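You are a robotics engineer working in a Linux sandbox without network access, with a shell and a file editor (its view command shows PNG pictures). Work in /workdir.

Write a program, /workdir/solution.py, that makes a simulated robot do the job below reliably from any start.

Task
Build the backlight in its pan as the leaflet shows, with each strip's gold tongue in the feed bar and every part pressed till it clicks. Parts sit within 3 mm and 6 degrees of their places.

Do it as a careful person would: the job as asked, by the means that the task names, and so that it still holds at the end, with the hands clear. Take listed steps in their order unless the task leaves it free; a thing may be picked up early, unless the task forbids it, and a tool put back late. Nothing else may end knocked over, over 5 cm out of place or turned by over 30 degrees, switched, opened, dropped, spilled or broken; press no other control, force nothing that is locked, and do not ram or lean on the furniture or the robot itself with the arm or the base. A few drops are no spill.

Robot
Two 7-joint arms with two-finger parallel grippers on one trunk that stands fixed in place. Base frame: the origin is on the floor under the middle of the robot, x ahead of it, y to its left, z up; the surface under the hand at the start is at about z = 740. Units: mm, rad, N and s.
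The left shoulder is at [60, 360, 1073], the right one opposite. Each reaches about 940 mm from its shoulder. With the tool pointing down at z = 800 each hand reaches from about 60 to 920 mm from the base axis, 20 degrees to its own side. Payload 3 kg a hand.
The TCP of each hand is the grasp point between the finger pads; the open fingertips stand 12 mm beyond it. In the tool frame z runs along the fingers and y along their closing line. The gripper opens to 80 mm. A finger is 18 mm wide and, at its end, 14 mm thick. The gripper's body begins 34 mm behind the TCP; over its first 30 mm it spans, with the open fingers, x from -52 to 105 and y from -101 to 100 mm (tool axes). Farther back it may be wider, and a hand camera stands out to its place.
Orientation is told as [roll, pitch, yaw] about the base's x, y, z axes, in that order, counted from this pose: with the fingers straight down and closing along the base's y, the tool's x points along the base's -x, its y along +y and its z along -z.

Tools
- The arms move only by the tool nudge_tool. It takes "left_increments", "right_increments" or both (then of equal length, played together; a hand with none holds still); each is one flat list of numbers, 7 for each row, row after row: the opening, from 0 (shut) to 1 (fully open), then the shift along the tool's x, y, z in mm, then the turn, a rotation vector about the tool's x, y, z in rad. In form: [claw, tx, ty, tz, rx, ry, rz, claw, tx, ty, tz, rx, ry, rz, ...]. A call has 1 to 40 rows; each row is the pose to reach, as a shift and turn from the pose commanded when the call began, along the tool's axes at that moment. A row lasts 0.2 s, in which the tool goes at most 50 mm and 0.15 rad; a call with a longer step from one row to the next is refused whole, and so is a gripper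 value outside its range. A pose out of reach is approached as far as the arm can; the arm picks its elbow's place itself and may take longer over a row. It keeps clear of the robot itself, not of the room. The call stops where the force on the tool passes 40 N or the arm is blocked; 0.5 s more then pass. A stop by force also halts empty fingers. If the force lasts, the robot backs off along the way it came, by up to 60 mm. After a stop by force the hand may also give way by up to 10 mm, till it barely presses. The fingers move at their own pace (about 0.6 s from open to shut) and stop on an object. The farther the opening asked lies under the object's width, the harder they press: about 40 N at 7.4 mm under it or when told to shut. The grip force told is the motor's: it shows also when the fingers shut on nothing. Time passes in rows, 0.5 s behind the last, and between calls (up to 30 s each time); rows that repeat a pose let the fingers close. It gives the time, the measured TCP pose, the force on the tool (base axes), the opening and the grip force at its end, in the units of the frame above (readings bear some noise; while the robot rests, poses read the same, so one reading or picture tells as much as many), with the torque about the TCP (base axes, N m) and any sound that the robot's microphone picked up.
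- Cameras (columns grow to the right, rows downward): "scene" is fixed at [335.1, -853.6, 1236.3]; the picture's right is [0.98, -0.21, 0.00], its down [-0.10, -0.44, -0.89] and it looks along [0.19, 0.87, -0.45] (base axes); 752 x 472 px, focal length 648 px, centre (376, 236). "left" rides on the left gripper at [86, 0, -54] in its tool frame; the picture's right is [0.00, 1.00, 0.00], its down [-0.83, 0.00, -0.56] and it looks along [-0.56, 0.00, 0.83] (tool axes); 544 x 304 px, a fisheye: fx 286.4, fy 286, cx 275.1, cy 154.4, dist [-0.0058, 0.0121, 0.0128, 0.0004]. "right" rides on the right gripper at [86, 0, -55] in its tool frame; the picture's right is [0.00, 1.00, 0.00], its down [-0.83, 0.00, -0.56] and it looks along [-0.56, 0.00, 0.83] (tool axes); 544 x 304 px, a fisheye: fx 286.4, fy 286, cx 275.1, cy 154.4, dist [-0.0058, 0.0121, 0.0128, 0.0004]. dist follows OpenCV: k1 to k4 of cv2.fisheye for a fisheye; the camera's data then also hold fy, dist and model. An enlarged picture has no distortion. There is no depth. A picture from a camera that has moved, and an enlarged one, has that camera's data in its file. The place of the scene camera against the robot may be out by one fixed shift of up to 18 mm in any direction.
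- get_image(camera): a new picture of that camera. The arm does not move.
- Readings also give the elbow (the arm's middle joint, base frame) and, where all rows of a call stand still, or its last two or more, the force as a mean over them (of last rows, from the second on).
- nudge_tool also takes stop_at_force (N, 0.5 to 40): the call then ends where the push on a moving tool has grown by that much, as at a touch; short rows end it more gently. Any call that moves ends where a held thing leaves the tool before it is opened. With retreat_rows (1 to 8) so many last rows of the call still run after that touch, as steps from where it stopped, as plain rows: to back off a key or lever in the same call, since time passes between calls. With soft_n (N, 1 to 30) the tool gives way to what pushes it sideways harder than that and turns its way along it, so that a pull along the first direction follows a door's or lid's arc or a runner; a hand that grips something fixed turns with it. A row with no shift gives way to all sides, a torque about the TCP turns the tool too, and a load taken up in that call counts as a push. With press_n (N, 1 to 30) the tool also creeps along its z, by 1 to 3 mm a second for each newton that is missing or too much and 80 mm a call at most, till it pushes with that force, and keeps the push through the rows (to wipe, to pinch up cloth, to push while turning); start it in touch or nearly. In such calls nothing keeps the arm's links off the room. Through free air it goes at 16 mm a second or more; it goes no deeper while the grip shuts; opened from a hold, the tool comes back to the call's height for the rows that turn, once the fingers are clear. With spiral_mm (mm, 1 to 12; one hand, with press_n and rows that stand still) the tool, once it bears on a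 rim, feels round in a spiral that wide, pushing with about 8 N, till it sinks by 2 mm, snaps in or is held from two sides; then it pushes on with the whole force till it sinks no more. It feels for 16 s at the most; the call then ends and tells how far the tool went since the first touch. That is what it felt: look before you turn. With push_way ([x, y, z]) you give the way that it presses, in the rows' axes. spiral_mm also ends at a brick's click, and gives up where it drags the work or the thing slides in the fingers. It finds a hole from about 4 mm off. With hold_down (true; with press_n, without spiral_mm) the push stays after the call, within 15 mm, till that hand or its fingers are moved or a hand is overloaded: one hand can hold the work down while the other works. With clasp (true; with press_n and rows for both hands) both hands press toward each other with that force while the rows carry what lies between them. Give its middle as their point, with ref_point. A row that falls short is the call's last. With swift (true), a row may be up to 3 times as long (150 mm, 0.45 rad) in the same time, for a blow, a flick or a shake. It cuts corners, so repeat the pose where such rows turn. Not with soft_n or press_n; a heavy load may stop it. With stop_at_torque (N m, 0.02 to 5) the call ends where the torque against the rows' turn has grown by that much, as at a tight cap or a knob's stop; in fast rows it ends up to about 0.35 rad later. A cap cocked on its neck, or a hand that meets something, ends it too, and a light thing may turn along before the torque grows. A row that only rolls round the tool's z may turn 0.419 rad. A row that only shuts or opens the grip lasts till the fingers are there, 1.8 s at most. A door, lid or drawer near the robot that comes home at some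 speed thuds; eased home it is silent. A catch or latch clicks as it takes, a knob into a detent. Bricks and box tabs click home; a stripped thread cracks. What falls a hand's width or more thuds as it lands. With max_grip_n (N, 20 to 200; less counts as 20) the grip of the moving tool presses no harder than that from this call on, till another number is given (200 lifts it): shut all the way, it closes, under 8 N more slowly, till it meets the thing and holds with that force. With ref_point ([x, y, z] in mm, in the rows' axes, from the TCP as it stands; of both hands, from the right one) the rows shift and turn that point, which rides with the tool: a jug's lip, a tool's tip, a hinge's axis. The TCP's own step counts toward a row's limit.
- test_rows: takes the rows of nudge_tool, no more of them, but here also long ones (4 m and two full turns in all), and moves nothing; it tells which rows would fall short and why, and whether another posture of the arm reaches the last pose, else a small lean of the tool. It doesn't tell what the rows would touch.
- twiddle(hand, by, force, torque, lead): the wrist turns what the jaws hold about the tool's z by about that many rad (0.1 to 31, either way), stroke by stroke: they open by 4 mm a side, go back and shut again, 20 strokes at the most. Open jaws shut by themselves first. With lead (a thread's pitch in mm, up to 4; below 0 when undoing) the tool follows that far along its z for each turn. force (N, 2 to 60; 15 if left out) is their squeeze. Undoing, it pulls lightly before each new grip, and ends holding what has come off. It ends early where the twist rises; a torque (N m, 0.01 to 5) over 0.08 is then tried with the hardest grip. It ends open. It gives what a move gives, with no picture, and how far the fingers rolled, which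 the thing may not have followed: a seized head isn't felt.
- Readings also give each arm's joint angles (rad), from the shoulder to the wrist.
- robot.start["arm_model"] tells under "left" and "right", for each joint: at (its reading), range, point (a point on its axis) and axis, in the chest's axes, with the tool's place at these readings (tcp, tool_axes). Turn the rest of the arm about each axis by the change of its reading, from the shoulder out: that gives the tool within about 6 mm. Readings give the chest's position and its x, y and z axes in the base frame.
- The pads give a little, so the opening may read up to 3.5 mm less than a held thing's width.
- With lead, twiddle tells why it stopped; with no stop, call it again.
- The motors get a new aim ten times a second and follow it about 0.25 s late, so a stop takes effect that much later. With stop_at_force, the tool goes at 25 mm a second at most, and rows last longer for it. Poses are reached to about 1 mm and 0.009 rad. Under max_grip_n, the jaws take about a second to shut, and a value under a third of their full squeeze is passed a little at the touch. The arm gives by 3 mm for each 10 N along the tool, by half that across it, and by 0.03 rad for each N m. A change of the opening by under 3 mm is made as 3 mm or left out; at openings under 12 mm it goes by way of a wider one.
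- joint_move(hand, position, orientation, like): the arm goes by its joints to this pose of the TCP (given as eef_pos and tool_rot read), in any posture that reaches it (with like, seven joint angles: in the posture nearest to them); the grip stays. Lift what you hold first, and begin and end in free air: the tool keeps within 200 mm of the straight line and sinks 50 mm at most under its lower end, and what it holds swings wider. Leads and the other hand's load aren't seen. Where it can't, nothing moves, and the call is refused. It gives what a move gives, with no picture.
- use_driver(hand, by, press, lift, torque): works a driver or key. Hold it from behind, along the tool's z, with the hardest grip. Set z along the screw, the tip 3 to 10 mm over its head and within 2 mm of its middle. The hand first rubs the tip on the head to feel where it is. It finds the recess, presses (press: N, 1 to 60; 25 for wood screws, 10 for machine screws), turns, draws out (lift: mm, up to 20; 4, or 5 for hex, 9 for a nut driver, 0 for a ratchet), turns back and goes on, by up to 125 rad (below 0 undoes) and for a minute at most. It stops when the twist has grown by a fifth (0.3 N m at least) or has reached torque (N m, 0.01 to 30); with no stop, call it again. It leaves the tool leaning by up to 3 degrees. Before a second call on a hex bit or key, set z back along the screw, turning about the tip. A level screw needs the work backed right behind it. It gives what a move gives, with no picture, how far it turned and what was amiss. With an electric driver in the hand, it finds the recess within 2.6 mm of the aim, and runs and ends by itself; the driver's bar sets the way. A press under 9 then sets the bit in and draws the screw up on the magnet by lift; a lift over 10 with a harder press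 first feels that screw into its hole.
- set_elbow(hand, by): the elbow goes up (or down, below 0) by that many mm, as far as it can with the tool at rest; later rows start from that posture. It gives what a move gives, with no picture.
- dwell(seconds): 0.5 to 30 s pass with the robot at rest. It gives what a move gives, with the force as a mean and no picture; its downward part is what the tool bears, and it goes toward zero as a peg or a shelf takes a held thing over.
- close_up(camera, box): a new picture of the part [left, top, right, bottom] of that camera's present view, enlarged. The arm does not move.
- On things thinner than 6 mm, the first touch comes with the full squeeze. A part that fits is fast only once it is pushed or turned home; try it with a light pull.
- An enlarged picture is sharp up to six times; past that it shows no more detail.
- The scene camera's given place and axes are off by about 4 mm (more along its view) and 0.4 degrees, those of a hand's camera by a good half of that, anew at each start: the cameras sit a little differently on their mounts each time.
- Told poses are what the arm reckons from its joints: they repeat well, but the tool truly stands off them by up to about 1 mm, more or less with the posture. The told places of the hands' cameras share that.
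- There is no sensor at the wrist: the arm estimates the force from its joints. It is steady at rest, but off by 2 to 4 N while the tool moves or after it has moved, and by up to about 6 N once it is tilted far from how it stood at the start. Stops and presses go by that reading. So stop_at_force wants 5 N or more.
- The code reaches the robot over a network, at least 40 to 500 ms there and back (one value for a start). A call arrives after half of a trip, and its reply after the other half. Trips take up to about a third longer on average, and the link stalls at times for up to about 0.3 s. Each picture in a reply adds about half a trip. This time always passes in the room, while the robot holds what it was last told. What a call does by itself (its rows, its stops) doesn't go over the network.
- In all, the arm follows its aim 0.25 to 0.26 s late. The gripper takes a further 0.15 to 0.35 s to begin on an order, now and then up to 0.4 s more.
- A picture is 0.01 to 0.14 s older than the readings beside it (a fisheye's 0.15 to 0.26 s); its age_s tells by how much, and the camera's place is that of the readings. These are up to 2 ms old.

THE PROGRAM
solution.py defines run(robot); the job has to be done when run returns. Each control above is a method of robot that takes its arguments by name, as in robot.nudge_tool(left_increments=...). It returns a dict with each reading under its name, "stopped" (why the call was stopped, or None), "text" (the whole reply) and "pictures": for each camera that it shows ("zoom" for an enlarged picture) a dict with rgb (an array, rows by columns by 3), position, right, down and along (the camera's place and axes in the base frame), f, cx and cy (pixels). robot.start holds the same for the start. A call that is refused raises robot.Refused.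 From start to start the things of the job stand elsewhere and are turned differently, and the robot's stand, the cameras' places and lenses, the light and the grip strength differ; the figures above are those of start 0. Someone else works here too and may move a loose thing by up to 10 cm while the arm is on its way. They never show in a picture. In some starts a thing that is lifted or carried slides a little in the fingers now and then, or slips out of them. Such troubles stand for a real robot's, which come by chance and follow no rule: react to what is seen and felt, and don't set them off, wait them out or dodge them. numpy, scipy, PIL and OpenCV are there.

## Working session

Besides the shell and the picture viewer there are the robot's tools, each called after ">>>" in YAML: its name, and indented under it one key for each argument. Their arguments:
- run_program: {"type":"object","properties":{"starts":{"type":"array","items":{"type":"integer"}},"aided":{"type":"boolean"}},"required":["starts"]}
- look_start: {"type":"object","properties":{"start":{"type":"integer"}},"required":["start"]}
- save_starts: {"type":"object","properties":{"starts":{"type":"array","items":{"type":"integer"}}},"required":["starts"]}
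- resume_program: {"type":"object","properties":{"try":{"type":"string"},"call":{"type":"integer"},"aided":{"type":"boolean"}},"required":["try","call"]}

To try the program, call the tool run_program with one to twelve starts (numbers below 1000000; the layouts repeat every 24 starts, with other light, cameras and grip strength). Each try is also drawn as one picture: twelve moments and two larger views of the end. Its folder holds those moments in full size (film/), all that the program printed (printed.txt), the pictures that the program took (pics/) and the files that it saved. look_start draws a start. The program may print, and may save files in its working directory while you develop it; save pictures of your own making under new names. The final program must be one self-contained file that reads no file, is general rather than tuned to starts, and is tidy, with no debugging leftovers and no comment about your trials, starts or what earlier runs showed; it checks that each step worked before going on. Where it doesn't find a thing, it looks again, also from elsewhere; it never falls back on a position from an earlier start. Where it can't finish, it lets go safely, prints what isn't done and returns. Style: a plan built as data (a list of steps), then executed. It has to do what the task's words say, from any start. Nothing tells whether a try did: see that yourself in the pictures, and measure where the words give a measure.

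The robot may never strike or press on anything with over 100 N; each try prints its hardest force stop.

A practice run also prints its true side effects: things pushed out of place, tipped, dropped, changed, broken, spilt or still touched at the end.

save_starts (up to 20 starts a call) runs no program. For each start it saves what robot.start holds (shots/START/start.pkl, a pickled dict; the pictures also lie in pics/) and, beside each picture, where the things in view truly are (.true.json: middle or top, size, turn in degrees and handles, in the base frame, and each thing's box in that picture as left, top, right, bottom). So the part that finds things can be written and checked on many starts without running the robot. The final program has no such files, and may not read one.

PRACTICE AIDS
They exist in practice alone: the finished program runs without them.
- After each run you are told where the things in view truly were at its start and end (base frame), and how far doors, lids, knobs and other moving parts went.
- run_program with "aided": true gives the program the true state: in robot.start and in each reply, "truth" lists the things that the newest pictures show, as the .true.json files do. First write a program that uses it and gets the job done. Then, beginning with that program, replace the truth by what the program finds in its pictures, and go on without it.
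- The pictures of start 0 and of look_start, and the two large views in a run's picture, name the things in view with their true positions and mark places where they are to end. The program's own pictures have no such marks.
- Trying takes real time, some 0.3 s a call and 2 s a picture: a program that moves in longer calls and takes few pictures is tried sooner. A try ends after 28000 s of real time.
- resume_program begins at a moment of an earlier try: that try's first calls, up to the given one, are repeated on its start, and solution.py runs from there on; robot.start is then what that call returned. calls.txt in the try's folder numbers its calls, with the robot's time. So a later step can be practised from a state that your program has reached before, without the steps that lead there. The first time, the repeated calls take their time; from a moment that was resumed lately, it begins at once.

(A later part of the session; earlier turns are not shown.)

View /workdir/runs/002_start1/pics/000_scene.png

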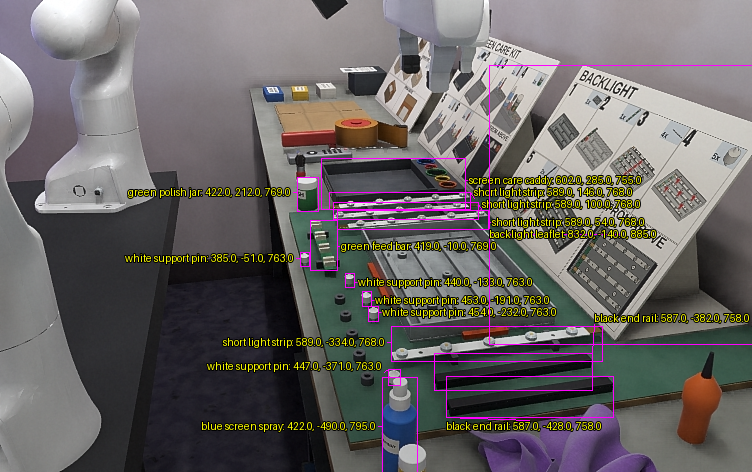

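```bash
cd /workdir; cat > base.py <<'E'
import numpy as np, pickle
from scipy.spatial.transform import Rotation as Rot
R0=np.diag([-1.,1.,-1.])
def rpy2R(r): return Rot.from_euler('xyz',r).as_matrix()@R0
class A:
    def __init__(s,robot):
        s.r=robot; s.last=robot.start; s.claw={h:robot.start[h+'_gripper_width']/80 for h in('left','right')}
        s.claw={h:min(1,v) for h,v in s.claw.items()}
        s.n=0
    def pose(s,h): return np.array(s.last[h+'_eef_pos']),rpy2R(s.last[h+'_tool_rot'])
    def rows(s,h,p,R,claw,step=45,hold=0):
        p0,Ra=s.pose(h)
        d=Ra.T@(np.array(p,float)-p0); w=Rot.from_matrix(Ra.T@R).as_rotvec()
        n=int(max(np.ceil(np.linalg.norm(d)/step),np.ceil(np.linalg.norm(w)/0.14),1))
        out=[]
        for i in list(range(1,n+1))+[n]*hold: out+=[claw,*(d*i/n),*(w*i/n)]
        return [float(x) for x in out]
    def go(s,h,p,rpy=None,claw=None,step=45,hold=0,**k):
        if claw is not None: s.claw[h]=claw
        R=s.pose(h)[1] if rpy is None else rpy2R(rpy)
        s.last=s.r.nudge_tool(**{h+'_increments':s.rows(h,p,R,s.claw[h],step,hold)},**k)
        s.rep(h,p)
        return s.last
    def rep(s,h,p=None):
        L=s.last
        print(h,'t',L['t'],'aim',None if p is None else np.round(p,1),'at',L[h+'_eef_pos'],L[h+'_tool_rot'],'F',L[h+'_ft_force'],'w',L[h+'_gripper_width'],L[h+'_finger_force'],'stop',L['stopped'],{k:v for k,v in L.items() if 'sound' in k})
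    def save(s,name,pic): pickle.dump(pic,open(name+'.pkl','wb'))
    def zoom(s,cam,box,name):
        p=s.r.close_up(camera=cam,box=box)['pictures']['zoom']; s.save(name,p); return p
    def img(s,cam,name):
        p=s.r.get_image(camera=cam)['pictures'][cam]; s.save(name,p); return p
E
cat base.py > solution.py; cat >> solution.py <<'E'
def run(robot):
    a=A(robot)
    r=a.go('left',[500,350,1050],[0,0,0]); print(r['text']); print(r.keys(), r['pictures'].keys())
    a.go('right',[560,-90,1000],[0,-0.3,0])
    a.img('right','leaf')
    r=robot.close_up(camera='right',box=[130,40,420,220]); print(r['text']); print({k:(v if k!='rgb' else v.shape) for k,v in r['pictures']['zoom'].items()})
    for i,x in enumerate((130,200,270,340)):
        for j,y in enumerate((50,110,170)):
            a.zoom('right',[x,y,x+90,y+70],f'leaf{i}{j}')
E
```

```text
(no output)
```

>>> run_program:
  starts: [2]
  aided: true

```text
start 2: the program ran to its end; ended at 11 s after 16 calls; force stops 0; side effects: none; picture: runs/004_start2/film.png
truly, at the start (base frame, mm): green feed bar middle [319.0, 40.0, 769.0], turned 0.0 degrees; short light strip middle [489.0, 104.0, 768.0], turned 0.0 degrees; short light strip middle [489.0, 150.0, 768.0], turned -180.0 degrees; short light strip middle [489.0, 196.0, 768.0], turned 0.0 degrees; short light strip middle [489.0, -284.0, 768.0], turned -180.0 degrees; white support pin middle [288.0, -9.0, 763.0], turned -94.0 degrees; white support pin middle [359.0, -244.0, 763.0], turned -108.0 degrees; white support pin middle [375.0, -360.0, 763.0], turned 87.0 degrees; white support pin middle [350.0, -144.0, 763.0], turned 156.0 degrees; white support pin middle [266.0, -224.0, 746.0], turned 88.0 degrees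; black end rail middle [487.0, -332.0, 758.0], turned -90.0 degrees; black end rail middle [565.0, -369.0, 758.0], turned 94.0 degrees; backlight leaflet middle [732.0, -90.0, 885.0], turned -90.0 degrees; backlight pan middle [485.0, -90.0, 765.0], turned -90.0 degrees; screen care caddy middle [502.0, 335.0, 755.0], turned -90.0 degrees; green job board middle [557.0, -90.0, 752.0], turned -90.0 degrees
truly, at the end (base frame, mm): green feed bar middle [319.0, 40.0, 769.0], turned 0.0 degrees; short light strip middle [489.0, 104.0, 768.0], turned 0.0 degrees; short light strip middle [489.0, 150.0, 768.0], turned -180.0 degrees; short light strip middle [489.0, 196.0, 768.0], turned 0.0 degrees; short light strip middle [489.0, -284.0, 768.0], turned -180.0 degrees; white support pin middle [288.0, -9.0, 763.0], turned -94.0 degrees; white support pin middle [359.0, -244.0, 763.0], turned -108.0 degrees; white support pin middle [375.0, -360.0, 763.0], turned 87.0 degrees; white support pin middle [350.0, -144.0, 763.0], turned 156.0 degrees; white support pin middle [266.0, -224.0, 746.0], turned 88.0 degrees; black end rail middle [487.0, -332.0, 758.0], turned -90.0 degrees; black end rail middle [565.0, -369.0, 758.0], turned 94.0 degrees; backlight leaflet middle [732.0, -90.0, 885.0], turned -90.0 degrees; green job board middle [557.0, -90.0, 752.0], turned -90.0 degrees; backlight pan middle [485.0, -90.0, 765.0], turned -90.0 degrees; screen care caddy middle [502.0, 335.0, 755.0], turned -90.0 degrees
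left t 2.7 aim [ 500  350 1050] at [500.1, 349.1, 1049.9] [0.0, 0.0, 0.0] F [0.9, 0.1, 2.1] w 80.0 0.0 stop None {}
t: 2.7
left_eef_pos: [500.1, 349.1, 1049.9]
left_tool_rot: [0.0, 0.0, 0.0]
left_ft_force: [0.9, 0.1, 2.1]
left_ft_torque: [-0.06, 0.03, 0.13]
left_gripper_width: 80.0
left_finger_force: 0.0
left_joint angles: [0.157, -0.3, -0.127, 2.45, -0.045, 0.99, 0.061]
left_elbow: [47.0, 373.1, 1399.0]
right_eef_pos: [484.1, -263.5, 1083.9]
right_tool_rot: [0.0, 0.0, 0.002]
right_ft_force: [0.0, -1.0, 0.4]
right_ft_torque: [0.08, 0.1, 0.01]
right_gripper_width: 80.0
right_finger_force: 0.1
right_joint angles: [0.101, -0.353, 0.113, 2.409, 0.044, 1.084, 0.187]
right_elbow: [27.1, -354.1, 1398.0]
left joints allow a turn about the tool's z of: [4.363, -2.094]
chest position: [-0.0, -0.1, 1073.0]
chest axes: [[1.0, 0.0, 0.0], [0.0, 1.0, 0.0], [0.0, 0.0, 1.0]]
dict_keys(['stopped', 'text', 't', 'left_eef_pos', 'left_tool_rot', 'left_ft_force', 'left_ft_torque', 'left_gripper_width', 'left_finger_force', 'left_joint angles', 'left_elbow', 'right_eef_pos', 'right_tool_rot', 'right_ft_force', 'right_ft_torque', 'right_gripper_width', 'right_finger_force', 'right_joint angles', 'right_elbow', "left joints allow a turn about the tool's z of", 'chest position', 'chest axes', 'truth', 'pictures']) dict_keys([])
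right t 5.2 aim [ 560  -90 1000] at [560.3, -91.6, 999.6] [0.0, -0.299, -0.004] F [-0.5, -1.0, 0.0] w 80.0 0.1 stop None {}
1.61 times; it has an f, cx and cy of its own
{'position': array([ 461.2,  -90.1, 1025.9]), 'right': array([3.4e-03, 1.0e+00, 3.0e-04]), 'down': array([ 0.6261, -0.0024,  0.7798]), 'along': array([ 0.7798, -0.0025, -0.6261]), 'f': 460.9, 'cx': 272.0, 'cy': 320.2, 'age_s': 0.182, 'rgb': (544, 544, 3)}
```

```bash
cd /workdir; ls -R runs/004_start2 | head -80; cat runs/004_start2/calls.txt; for f in runs/004_start2/pics/*zoom.json; do cat $f; echo; done
```

```text
runs/004_start2:
calls.txt
film
film.png
leaf.pkl
leaf00.pkl
leaf01.pkl
leaf02.pkl
leaf10.pkl
leaf11.pkl
leaf12.pkl
leaf20.pkl
leaf21.pkl
leaf22.pkl
leaf30.pkl
leaf31.pkl
leaf32.pkl
pics
printed.txt
solution.py

runs/004_start2/film:
00_0s.png
01_0s.png
02_5s.png
03_5s.png
04_5s.png
05_5s.png
06_10s.png
07_10s.png
08_10s.png
09_10s.png
10_11s.png
11_11s.png

runs/004_start2/pics:
000_left.json
000_left.png
000_right.json
000_right.png
000_scene.json
000_scene.png
004_right.json
004_right.png
005_zoom.json
005_zoom.png
006_zoom.json
006_zoom.png
007_zoom.json
007_zoom.png
008_zoom.json
008_zoom.png
009_zoom.json
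009_zoom.png
010_zoom.json
010_zoom.png
011_zoom.json
011_zoom.png
012_zoom.json
012_zoom.png
013_zoom.json
013_zoom.png
014_zoom.json
014_zoom.png
015_zoom.json
015_zoom.png
017_zoom.json
017_zoom.png
018_zoom.json
018_zoom.png
1 2.7 s nudge_tool
2 5.2 s nudge_tool
3 5.5 s get_image
4 5.9 s close_up
5 6.4 s close_up
6 6.8 s close_up
7 7.2 s close_up
8 7.7 s close_up
9 8.1 s close_up
10 8.5 s close_up
11 9.0 s close_up
12 9.4 s close_up
13 9.8 s close_up
14 10.3 s close_up
15 10.7 s close_up
16 11.1 s close_up
{"position": [461.2, -90.1, 1025.9], "right": [0.0034, 1.0, 0.0003], "down": [0.6261, -0.0024, 0.7798], "along": [0.7798, -0.0025, -0.6261], "f": 460.9, "cx": 272.0, "cy": 320.2, "age_s": 0.182}
{"position": [461.2, -90.1, 1025.9], "right": [0.0034, 1.0, 0.0003], "down": [0.6261, -0.0024, 0.7798], "along": [0.7798, -0.0025, -0.6261], "f": 1399.6, "cx": 817.7, "cy": 652.0, "age_s": 0.18}
{"position": [461.2, -90.1, 1025.9], "right": [0.0034, 1.0, 0.0003], "down": [0.6261, -0.0024, 0.7798], "along": [0.7798, -0.0025, -0.6261], "f": 1488.5, "cx": 833.7, "cy": 326.3, "age_s": 0.177}
{"position": [461.2, -90.0, 1025.9], "right": [0.0034, 1.0, 0.0003], "down": [0.6261, -0.0024, 0.7798], "along": [0.7798, -0.0025, -0.6261], "f": 1432.5, "cx": 822.8, "cy": -11.1, "age_s": 0.175}
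{"position": [461.2, -90.0, 1025.9], "right": [0.0034, 1.0, 0.0003], "down": [0.6261, -0.0024, 0.7798], "along": [0.7798, -0.0025, -0.6261], "f": 1619.2, "cx": 455.6, "cy": 687.0, "age_s": 0.183}
{"position": [461.2, -90.0, 1025.9], "right": [0.0034, 1.0, 0.0003], "down": [0.6261, -0.0024, 0.7798], "along": [0.7798, -0.0025, -0.6261], "f": 1681.8, "cx": 455.1, "cy": 329.2, "age_s": 0.2}
{"position": [461.2, -90.0, 1025.9], "right": [0.0034, 1.0, 0.0003], "down": [0.6261, -0.0024, 0.7798], "along": [0.7798, -0.0025, -0.6261], "f": 1645.4, "cx": 455.6, "cy": -33.3, "age_s": 0.188}
{"position": [461.2, -90.1, 1025.9], "right": [0.0035, 1.0, 0.0003], "down": [0.6261, -0.0024, 0.7798], "along": [0.7798, -0.0025, -0.6261], "f": 1602.1, "cx": 29.9, "cy": 685.2, "age_s": 0.196}
{"position": [461.2, -90.1, 1025.9], "right": [0.0034, 1.0, 0.0003], "down": [0.6261, -0.0024, 0.7798], "along": [0.7798, -0.0025, -0.6261], "f": 1668.0, "cx": 29.6, "cy": 329.2, "age_s": 0.193}
{"position": [461.2, -90.1, 1025.9], "right": [0.0034, 1.0, 0.0003], "down": [0.6261, -0.0024, 0.7798], "along": [0.7798, -0.0025, -0.6261], "f": 1630.0, "cx": 29.6, "cy": -32.2, "age_s": 0.181}
{"position": [461.2, -90.0, 1025.9], "right": [0.0034, 1.0, 0.0003], "down": [0.6261, -0.0024, 0.7798], "along": [0.7798, -0.0025, -0.6261], "f": 1357.5, "cx": -315.0, "cy": 645.0, "age_s": 0.178}
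{"position": [461.2, -90.0, 1025.9], "right": [0.0034, 1.0, 0.0003], "down": [0.6261, -0.0024, 0.7798], "along": [0.7798, -0.0025, -0.6261], "f": 1447.8, "cx": -334.0, "cy": 325.8, "age_s": 0.176}
{"position": [461.2, -90.0, 1025.9], "right": [0.0034, 1.0, 0.0003], "down": [0.6261, -0.0024, 0.7798], "along": [0.7798, -0.0025, -0.6261], "f": 1391.6, "cx": -321.6, "cy": -6.1, "age_s": 0.197}
```

View /workdir/runs/004_start2/film.png

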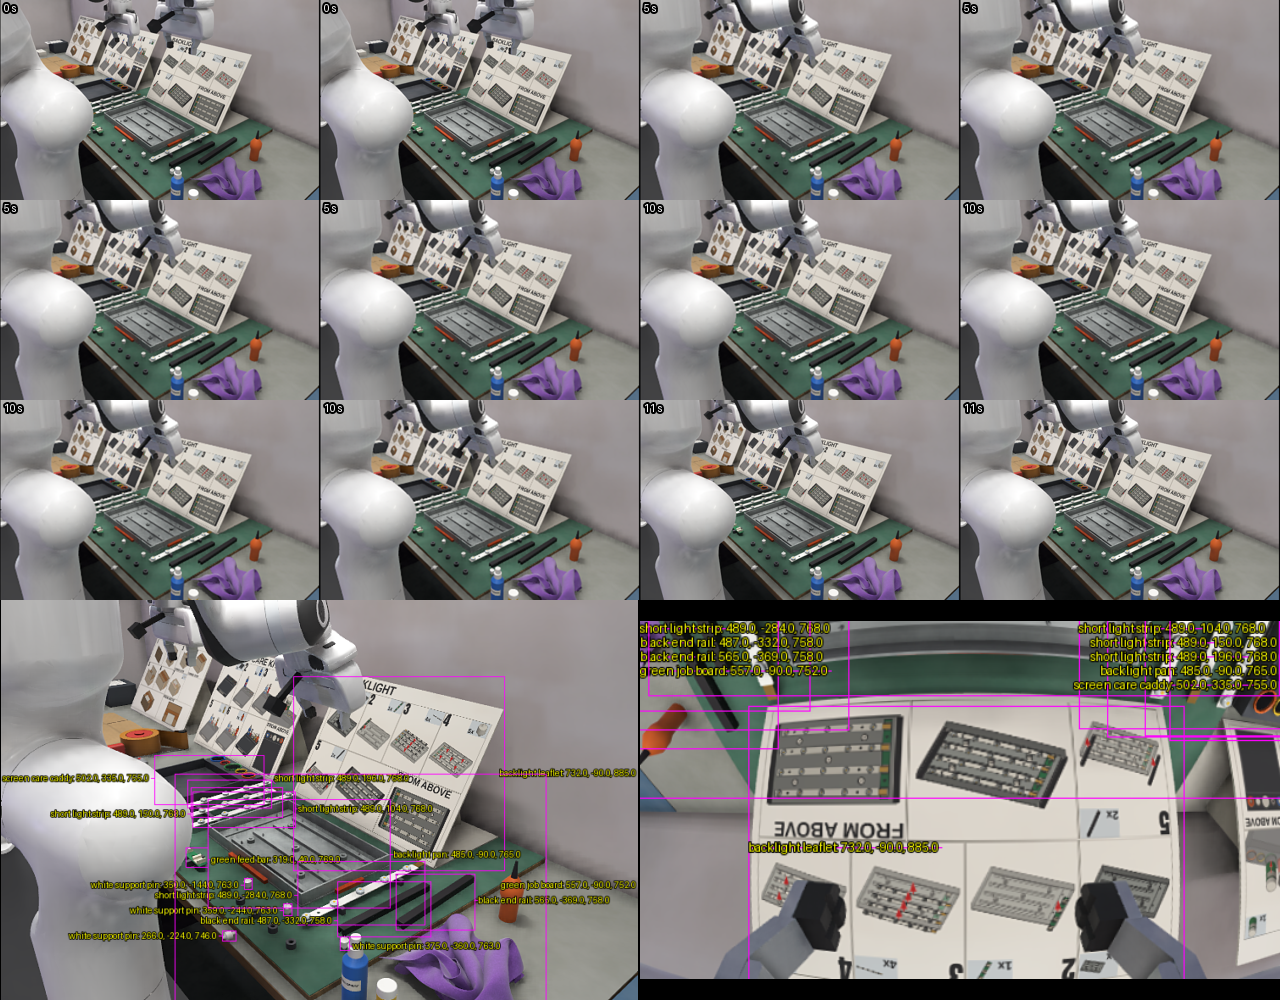

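```bash
cd /workdir; cat > vis.py <<'E'
import numpy as np, cv2, pickle, json, glob
from PIL import Image
def load(f):
    if f.endswith('.pkl'): return pickle.load(open(f,'rb'))
    d=json.load(open(f[:-4]+'.json')); d={k:(np.array(v) if isinstance(v,list) else v) for k,v in d.items()}
    d['rgb']=np.array(Image.open(f).convert('RGB')); return d
def project(p,X):
    d=np.asarray(X,float)-p['position']; x=d@p['right']; y=d@p['down']; z=d@p['along']
    if p.get('model')=='fisheye':
        r=np.hypot(x,y)+1e-9; t=np.arctan2(r,z); k=p['dist']
        td=t*(1+k[0]*t**2+k[1]*t**4+k[2]*t**6+k[3]*t**8)
        return np.stack([p['cx']+p['f']*td*x/r,p['cy']+p['fy']*td*y/r],-1)
    return np.stack([p['cx']+p['f']*x/z,p['cy']+p['f']*y/z],-1)
def rect(pics,o,u,v,W,H):
    i,j=np.meshgrid(np.arange(W),np.arange(H)); X=np.array(o)+i[...,None]*np.array(u)+j[...,None]*np.array(v)
    out=np.zeros((H,W,3),np.uint8)
    for p in pics:
        uv=(project(p,X)-0.5).astype(np.float32); h,w=p['rgb'].shape[:2]
        m=(uv[...,0]>=0)&(uv[...,0]<w-1)&(uv[...,1]>=0)&(uv[...,1]<h-1)
        r=cv2.remap(p['rgb'],uv[...,0],uv[...,1],cv2.INTER_CUBIC); out[m]=r[m]
    return out
E
python3 - <<'E'
from vis import *
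P=[load(f) for f in sorted(glob.glob('runs/004_start2/leaf??.pkl'))]
v=np.array([-190,0,-262.]);v/=np.linalg.norm(v)
Image.fromarray(rect(P,[826,125,1017],[0,-.25,0],v*.25,1720,1320)).save('pics/leaf.png')
E
```

```text
(no output)
```

View /workdir/pics/leaf.png

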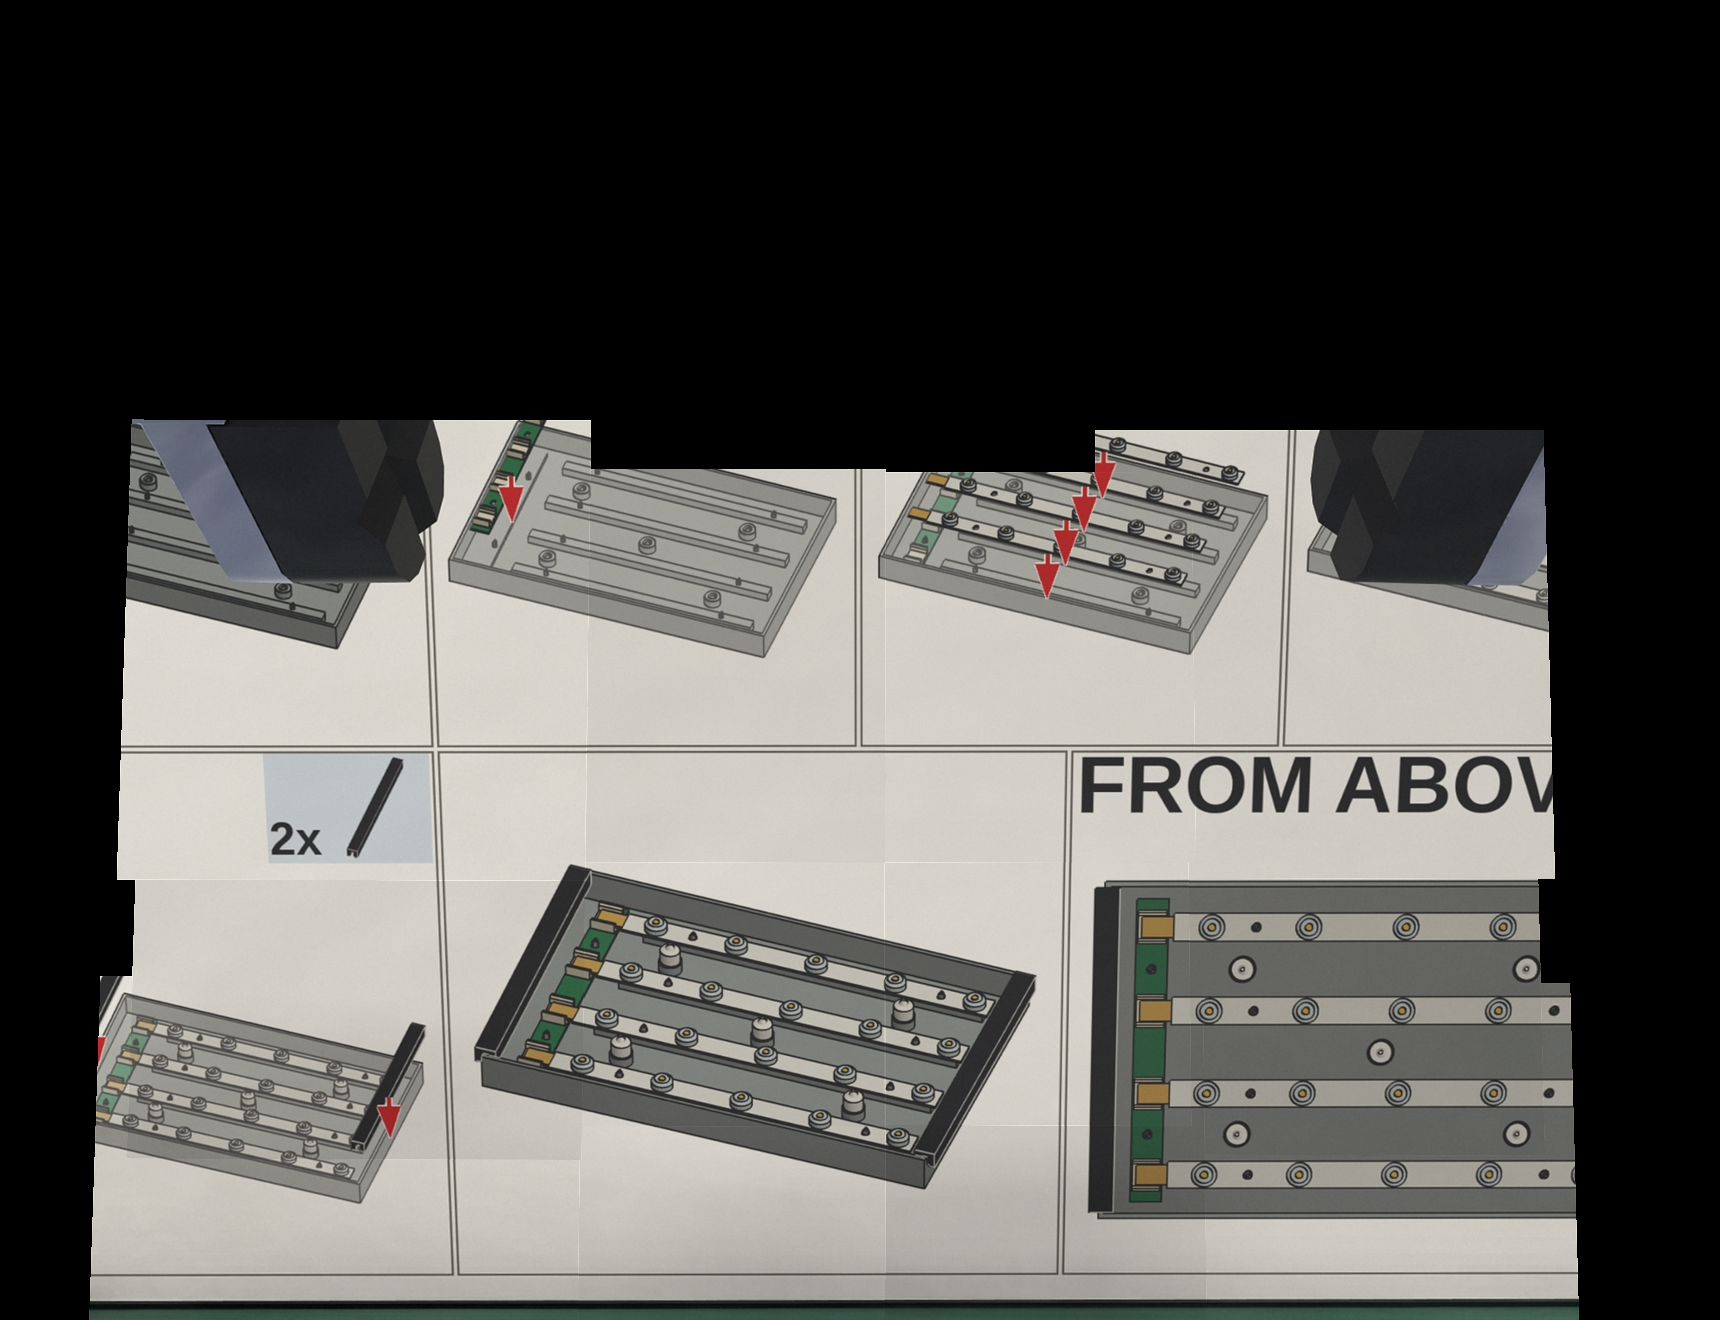

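```bash
cd /workdir; cat >> base.py <<'E'
def project(p,X):
    d=np.asarray(X,float)-p['position']; x=d@p['right']; y=d@p['down']; z=d@p['along']
    if p.get('model')=='fisheye':
        r=np.hypot(x,y)+1e-9; t=np.arctan2(r,z); k=p['dist']
        td=t*(1+k[0]*t**2+k[1]*t**4+k[2]*t**6+k[3]*t**8)
        return np.stack([p['cx']+p['f']*td*x/r,p['cy']+p['fy']*td*y/r],-1)
    return np.stack([p['cx']+p['f']*x/z,p['cy']+p['f']*y/z],-1)
def zoomat(a,cam,pic,X,r,name):
    c=project(pic,X); h=r*pic['f']/np.linalg.norm(np.array(X)-pic['position'])
    H,W=pic['rgb'].shape[:2]
    b=[max(0,c[0]-h),max(0,c[1]-h),min(W,c[0]+h),min(H,c[1]+h)]
    try:
        p=a.zoom(cam,[int(round(x)) for x in b],name); print(name,np.round(b),p['f'],p['rgb'].shape); return p
    except Exception as e: print(name,b,e)
E
cat base.py > solution.py; cat >> solution.py <<'E'
def run(robot):
    a=A(robot)
    a.go('left',[400,400,1050],[0,0,0])
    a.go('right',[500,-90,930],[0,0.597,0])
    p=a.img('right','pan')
    for i,x in enumerate((435,535)):
        for j,y in enumerate((-195,-90,15)):
            zoomat(a,'right',p,[x,y,760],65,f'pan{i}{j}')
    s=a.img('scene','sc')
    zoomat(a,'scene',s,[266,-224,746],25,'sc_pinlying')
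    zoomat(a,'scene',s,[359,-244,763],25,'sc_pin')
    zoomat(a,'scene',s,[393,-332,758],30,'sc_rail')
    zoomat(a,'scene',s,[780,-230,950],100,'sc_leaf')
    a.go('right',[480,-330,930],[0,0.597,0])
    p=a.img('right','rails')
    for i,x in enumerate((380,470,560)):
        zoomat(a,'right',p,[x,-325,760],65,f'rail{i}')
    a.go('right',[330,-224,830],[0,0.3,0])
    p=a.img('right','pins')
    zoomat(a,'right',p,[266,-224,746],25,'pinlying')
    zoomat(a,'right',p,[310,-224,756],35,'holder')
    a.go('right',[400,-350,1000],[0,0,0])
    a.go('left',[520,150,930],[0,0.597,0])
    p=a.img('left','strips')
    for i,x in enumerate((395,485,575)):
        zoomat(a,'left',p,[x,150,765],65,f'strip{i}')
    a.go('left',[370,40,880],[0,0.45,0])
    p=a.img('left','bar')
    for i,y in enumerate((-5,85)):
        zoomat(a,'left',p,[319,y,765],55,f'bar{i}')
    a.go('left',[330,40,830],[0,-0.2,0])
    p=a.img('left','barb')
    for i,y in enumerate((-5,85)):
        zoomat(a,'left',p,[319,y,765],55,f'barb{i}')
    a.go('left',[470,10,850],[0,0,0])
    p=a.img('left','panb')
    zoomat(a,'left',p,[440,30,760],40,f'panb0')
    zoomat(a,'left',p,[440,-20,760],30,f'panb1')
E
```

```text
(no output)
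```

>>> run_program:
  starts: [2]
  aided: true

```text
start 2: the program ran to its end; ended at 33 s after 41 calls; force stops 0; side effects: none; picture: runs/005_start2/film.png
truly, at the start (base frame, mm): green feed bar middle [319.0, 40.0, 769.0], turned 0.0 degrees; short light strip middle [489.0, 104.0, 768.0], turned 0.0 degrees; short light strip middle [489.0, 150.0, 768.0], turned -180.0 degrees; short light strip middle [489.0, 196.0, 768.0], turned 0.0 degrees; short light strip middle [489.0, -284.0, 768.0], turned -180.0 degrees; white support pin middle [288.0, -9.0, 763.0], turned -94.0 degrees; white support pin middle [359.0, -244.0, 763.0], turned -108.0 degrees; white support pin middle [375.0, -360.0, 763.0], turned 87.0 degrees; white support pin middle [350.0, -144.0, 763.0], turned 156.0 degrees; white support pin middle [266.0, -224.0, 746.0], turned 88.0 degrees; black end rail middle [487.0, -332.0, 758.0], turned -90.0 degrees; black end rail middle [565.0, -369.0, 758.0], turned 94.0 degrees; backlight leaflet middle [732.0, -90.0, 885.0], turned -90.0 degrees; backlight pan middle [485.0, -90.0, 765.0], turned -90.0 degrees; screen care caddy middle [502.0, 335.0, 755.0], turned -90.0 degrees; green job board middle [557.0, -90.0, 752.0], turned -90.0 degrees
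truly, at the end (base frame, mm): green feed bar middle [319.0, 40.0, 769.0], turned 0.0 degrees; short light strip middle [489.0, 104.0, 768.0], turned 0.0 degrees; short light strip middle [489.0, 150.0, 768.0], turned -180.0 degrees; short light strip middle [489.0, 196.0, 768.0], turned 0.0 degrees; short light strip middle [489.0, -284.0, 768.0], turned -180.0 degrees; white support pin middle [288.0, -9.0, 763.0], turned -94.0 degrees; white support pin middle [359.0, -244.0, 763.0], turned -108.0 degrees; white support pin middle [375.0, -360.0, 763.0], turned 87.0 degrees; white support pin middle [350.0, -144.0, 763.0], turned 156.0 degrees; white support pin middle [266.0, -224.0, 746.0], turned 88.0 degrees; black end rail middle [487.0, -332.0, 758.0], turned -90.0 degrees; black end rail middle [565.0, -369.0, 758.0], turned 94.0 degrees; backlight pan middle [485.0, -90.0, 765.0], turned -90.0 degrees; green job board middle [557.0, -90.0, 752.0], turned -90.0 degrees; blue screen spray middle [322.0, -440.0, 795.0], turned -90.0 degrees; backlight leaflet middle [732.0, -90.0, 885.0], turned -90.0 degrees
left t 2.1 aim [ 400  400 1050] at [399.0, 398.9, 1049.2] [-0.005, -0.002, 0.0] F [2.2, -1.2, 1.3] w 80.0 0.0 stop None {}
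right t 4.1 aim [500 -90 930] at [500.6, -89.5, 930.2] [0.002, 0.596, 0.0] F [-2.0, -3.4, 0.7] w 80.0 0.0 stop None {}
pan00 [ 99.  64. 230. 194.] 945.4 (544, 544, 3)
pan01 [202.  57. 343. 198.] 1038.0 (544, 544, 3)
pan02 [316.  63. 447. 195.] 957.3 (544, 544, 3)
pan10 [103. 167. 230. 294.] 913.5 (544, 544, 3)
pan11 [205. 166. 341. 302.] 1007.1 (544, 544, 3)
pan12 [316. 167. 443. 294.] 926.7 (544, 544, 3)
sc_pinlying [256. 375. 294. 413.] 8053.9 (472, 752, 3)
sc_pin [326. 344. 363. 382.] 8053.9 (472, 752, 3)
sc_rail [385. 365. 432. 412.] 6511.6 (472, 752, 3)
sc_leaf [492.  99. 615. 221.] 2508.6 (472, 752, 3)
right t 12.1 aim [ 480 -330  930] at [480.2, -330.0, 930.6] [0.003, 0.595, 0.002] F [-0.8, -2.5, -2.1] w 80.0 0.0 stop None {}
rail0 [209.  22. 347. 160.] 1024.1 (544, 544, 3)
rail1 [208. 117. 349. 258.] 1032.8 (544, 544, 3)
rail2 [214. 213. 343. 304.] 1073.7 (544, 544, 3)
right t 16.4 aim [ 330 -224  830] at [330.3, -224.5, 829.7] [-0.009, 0.305, 0.0] F [-1.5, -1.2, 0.6] w 80.0 0.0 stop None {}
pinlying [230.  30. 319. 119.] 1577.2 (544, 544, 3)
holder [210.  92. 338. 219.] 1175.3 (544, 544, 3)
right t 19.4 aim [ 400 -350 1000] at [398.1, -351.1, 999.4] [0.004, -0.004, -0.002] F [0.4, 0.2, 1.0] w 80.0 0.2 stop None {}
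left t 21.7 aim [520 150 930] at [519.9, 148.8, 930.6] [0.0, 0.593, -0.003] F [1.7, -1.1, 1.6] w 80.0 0.1 stop None {}
strip0 [207.   0. 344. 133.] 1002.1 (544, 544, 3)
strip1 [203.  88. 347. 233.] 1025.8 (544, 544, 3)
strip2 [208. 188. 343. 304.] 1024.1 (544, 544, 3)
left t 25.3 aim [370  40 880] at [370.6, 40.8, 880.5] [-0.002, 0.452, 0.004] F [0.4, -0.1, 0.3] w 80.0 0.0 stop None {}
bar0 [135.  40. 287. 193.] 890.7 (544, 544, 3)
bar1 [261.  41. 414. 194.] 888.8 (544, 544, 3)
left t 28.5 aim [330  40 830] at [329.8, 40.6, 830.1] [0.002, -0.201, 0.0] F [-0.1, -0.1, 0.8] w 80.0 0.2 stop None {}
barb0 [ 66.  15. 291. 240.] 519.5 (544, 544, 3)
barb1 [254.  14. 480. 240.] 523.0 (544, 544, 3)
left t 31.4 aim [470  10 850] at [469.9, 9.9, 849.7] [0.002, 0.006, -0.002] F [0.2, -0.6, -0.1] w 80.0 0.1 stop None {}
panb0 [239.  18. 385. 164.] 934.5 (544, 544, 3)
panb1 [165.  37. 274. 146.] 1263.1 (544, 544, 3)
```

```bash
cd /workdir; cat >> vis.py <<'E'
def top(pics,x0,x1,y0,y1,z,s=0.25,grid=0):
    im=rect(pics,[x1,y1,z],[0,-s,0],[-s,0,0],int((y1-y0)/s),int((x1-x0)/s)).copy()
    if grid:
        for x in np.arange(np.ceil(x0/grid)*grid,x1,grid):
            r=int(round((x1-x)/s)); cv2.line(im,(0,r),(12,r),(255,255,0)); cv2.putText(im,f'{x:.0f}',(14,r+4),0,.35,(255,255,0))
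        for y in np.arange(np.ceil(y0/grid)*grid,y1,grid):
            c=int(round((y1-y)/s)); cv2.line(im,(c,0),(c,12),(255,255,0)); cv2.putText(im,f'{y:.0f}',(c-12,24),0,.35,(255,255,0))
    return im
def sheet(ims,cols,out,size=None):
    if size: ims=[cv2.resize(i,None,fx=size/max(i.shape[:2]),fy=size/max(i.shape[:2]),interpolation=cv2.INTER_AREA) for i in ims]
    h=max(i.shape[0] for i in ims); w=max(i.shape[1] for i in ims); rows=-(-len(ims)//cols)
    S=np.zeros((h*rows,w*cols,3),np.uint8)
    for k,i in enumerate(ims): S[k//cols*h:k//cols*h+i.shape[0],k%cols*w:k%cols*w+i.shape[1]]=i if i.ndim==3 else i[...,None]
    Image.fromarray(S).save(out)
E
python3 - <<'E'
from vis import *
d='runs/005_start2/'
P=[load(f) for f in sorted(glob.glob(d+'pan[01]?.pkl'))]
Image.fromarray(top(P,365,605,-265,85,762,.25,20)).save('pics/a.png')
sheet([load(d+n+'.pkl')['rgb'][::(1 if n[:2]=='sc' else -1),::(1 if n[:2]=='sc' else -1)] for n in 'sc_pinlying sc_pin sc_rail sc_leaf pinlying holder'.split()],3,'pics/b.png',500)
sheet([load(d+n+'.pkl')['rgb'][::-1,::-1] for n in 'bar1 bar0 panb0 barb1 barb0 panb1'.split()],3,'pics/c.png',500)
E
```

```text
(no output)
```

View /workdir/pics/a.png

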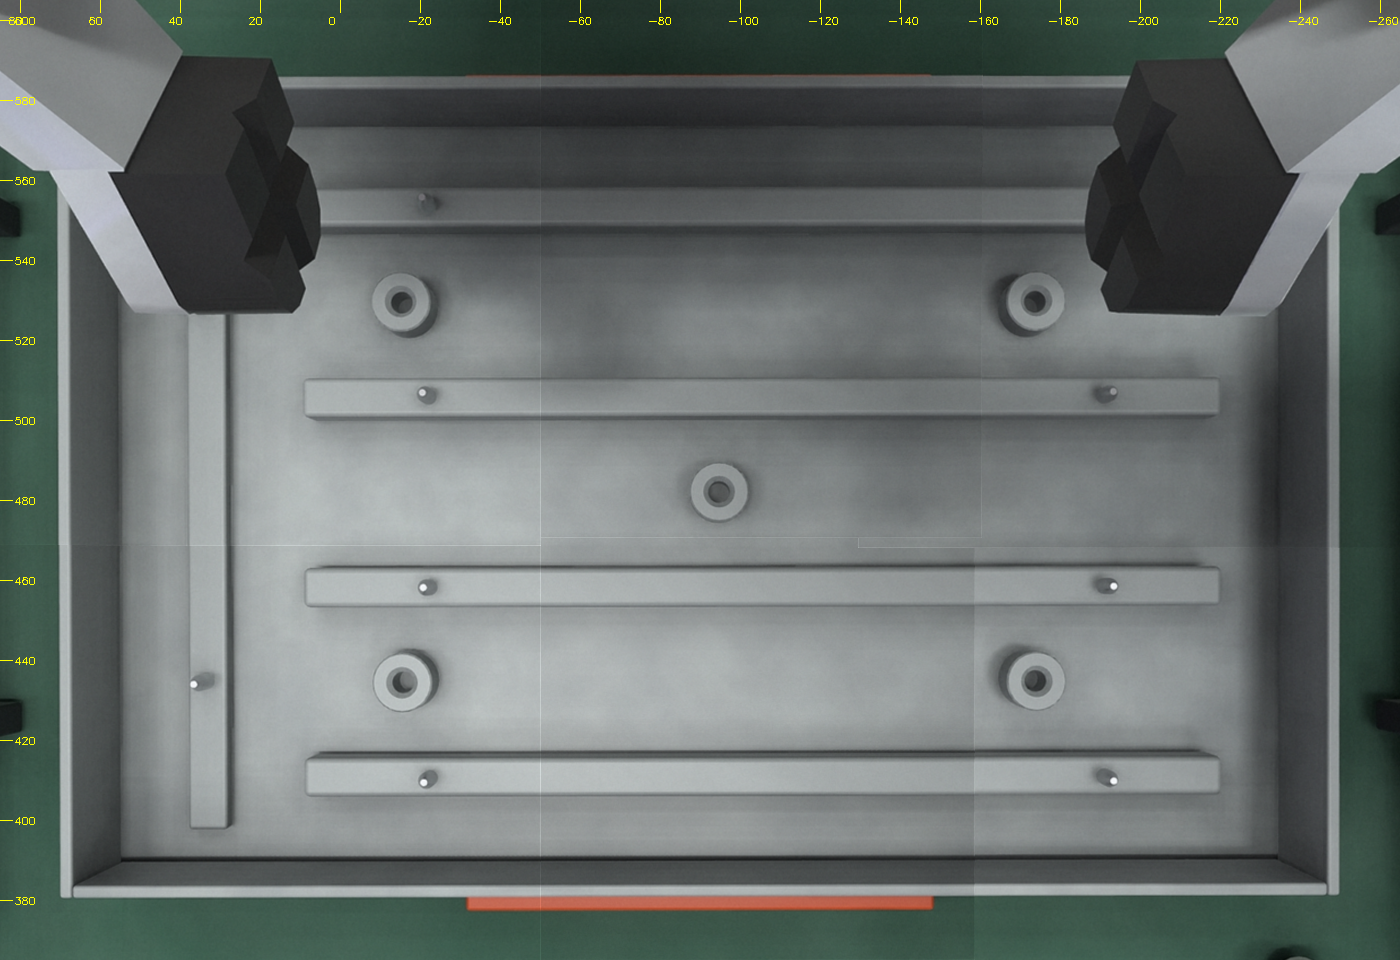

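View /workdir/pics/b.png

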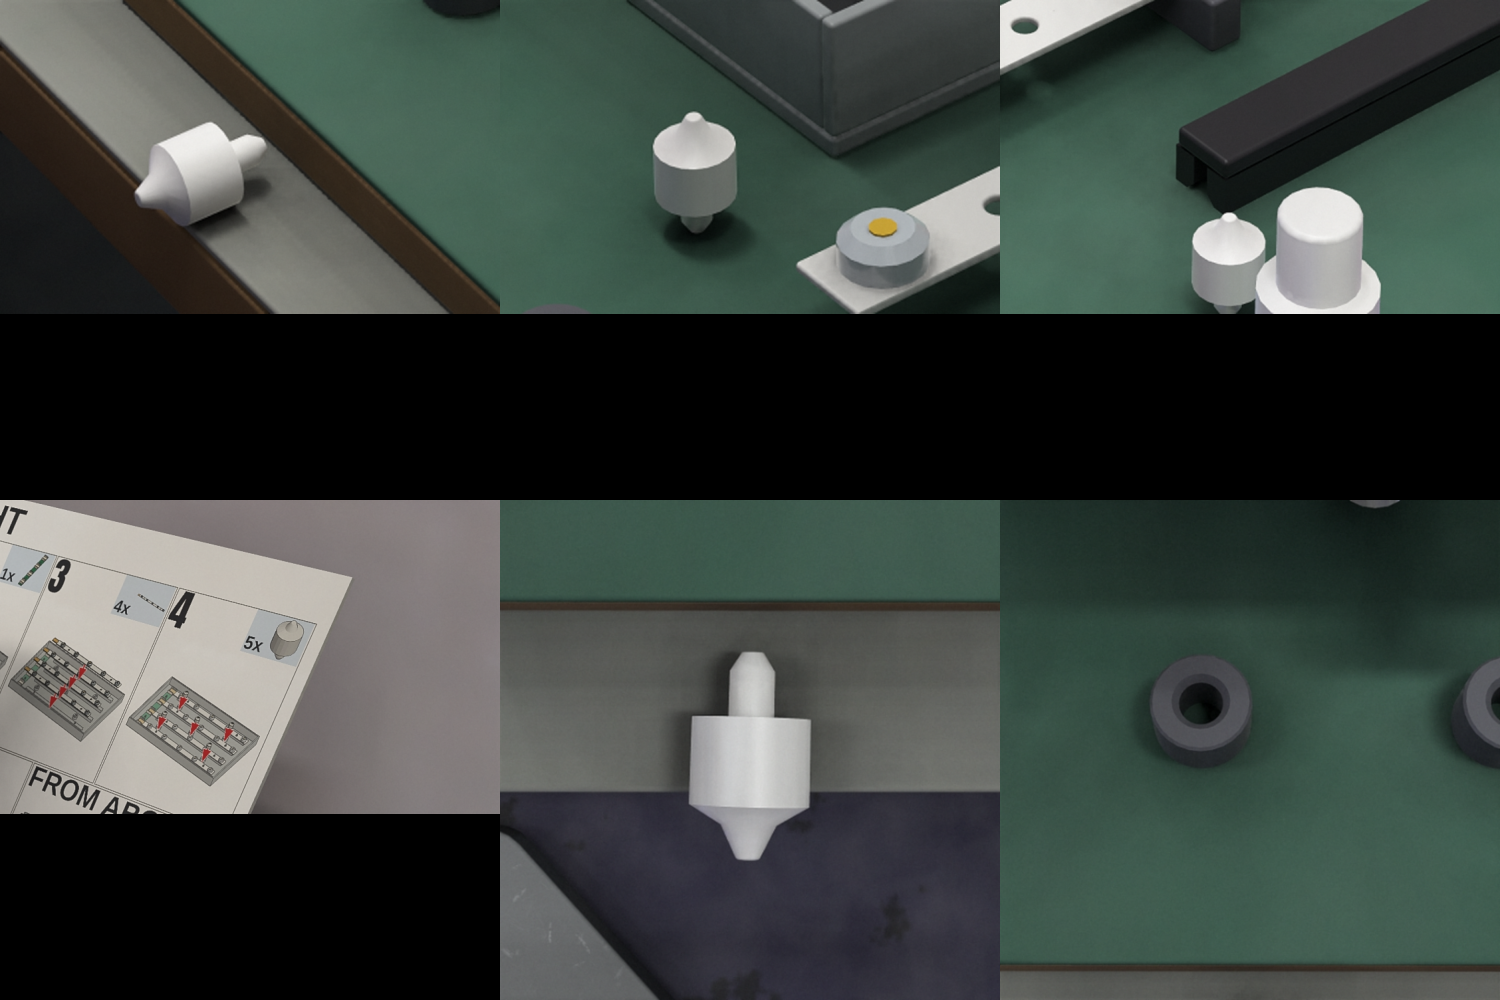

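View /workdir/pics/c.png

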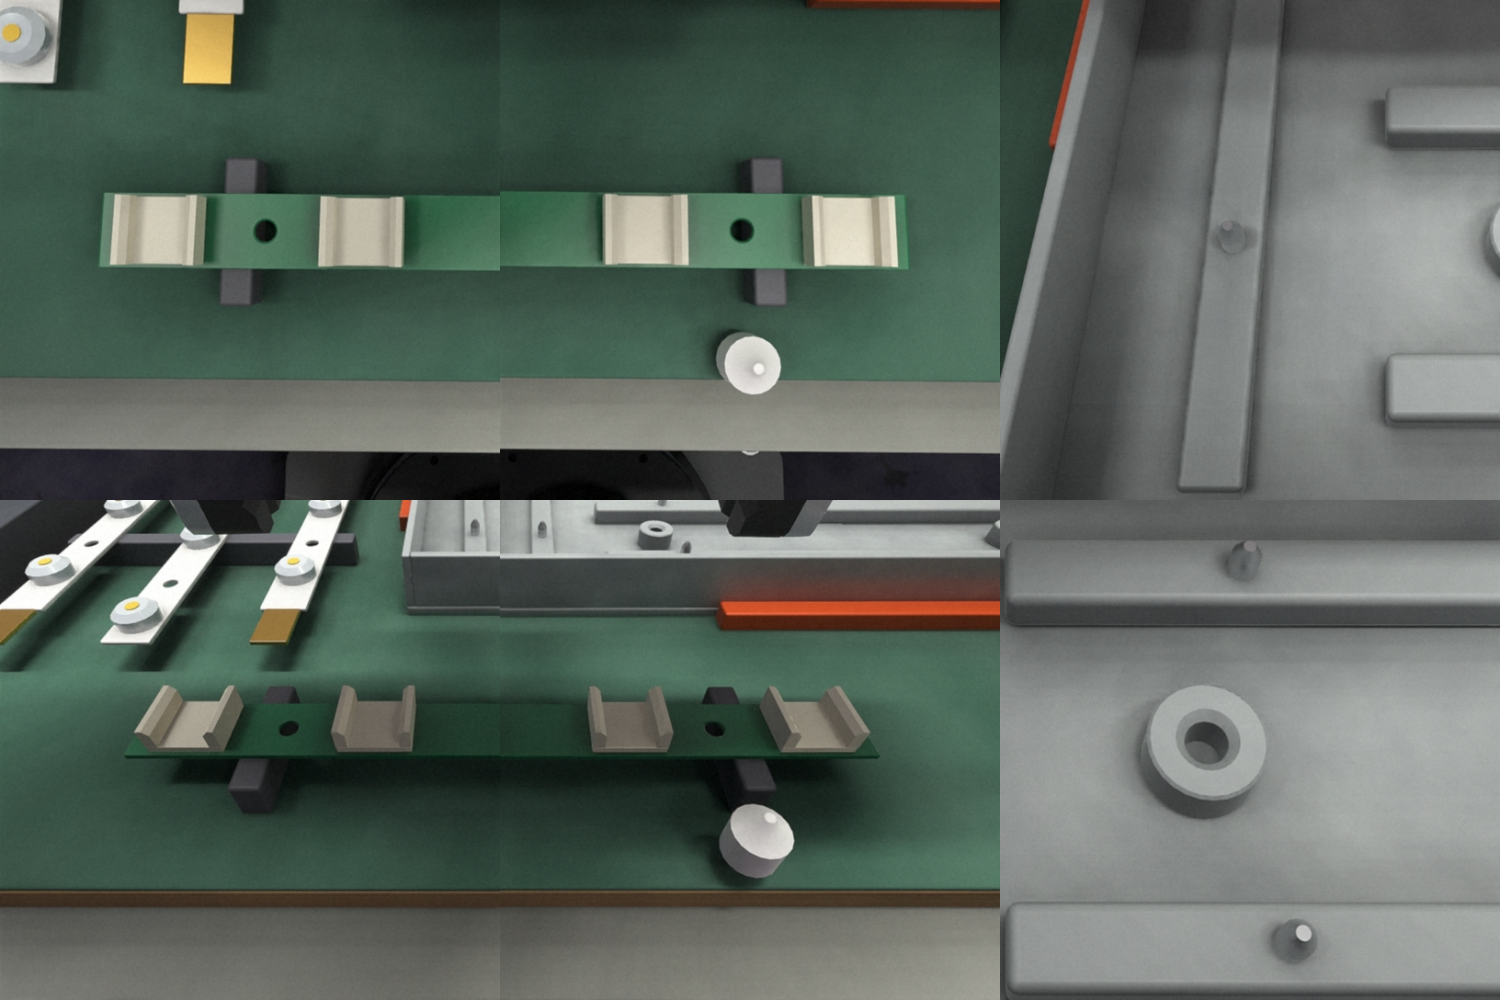

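```bash
cd /workdir; python3 - <<'E'
from vis import *
d='runs/005_start2/'
P=[load(f) for f in sorted(glob.glob(d+'strip[0-2].pkl'))]
Q=[load(f) for f in sorted(glob.glob(d+'rail[0-2].pkl'))]
sheet([top(P,345,635,80,220,765.6,.25,10),top(Q,345,635,-400,-260,764,.25,10)],2,'pics/a.png')
E
```

```text
(no output)
```

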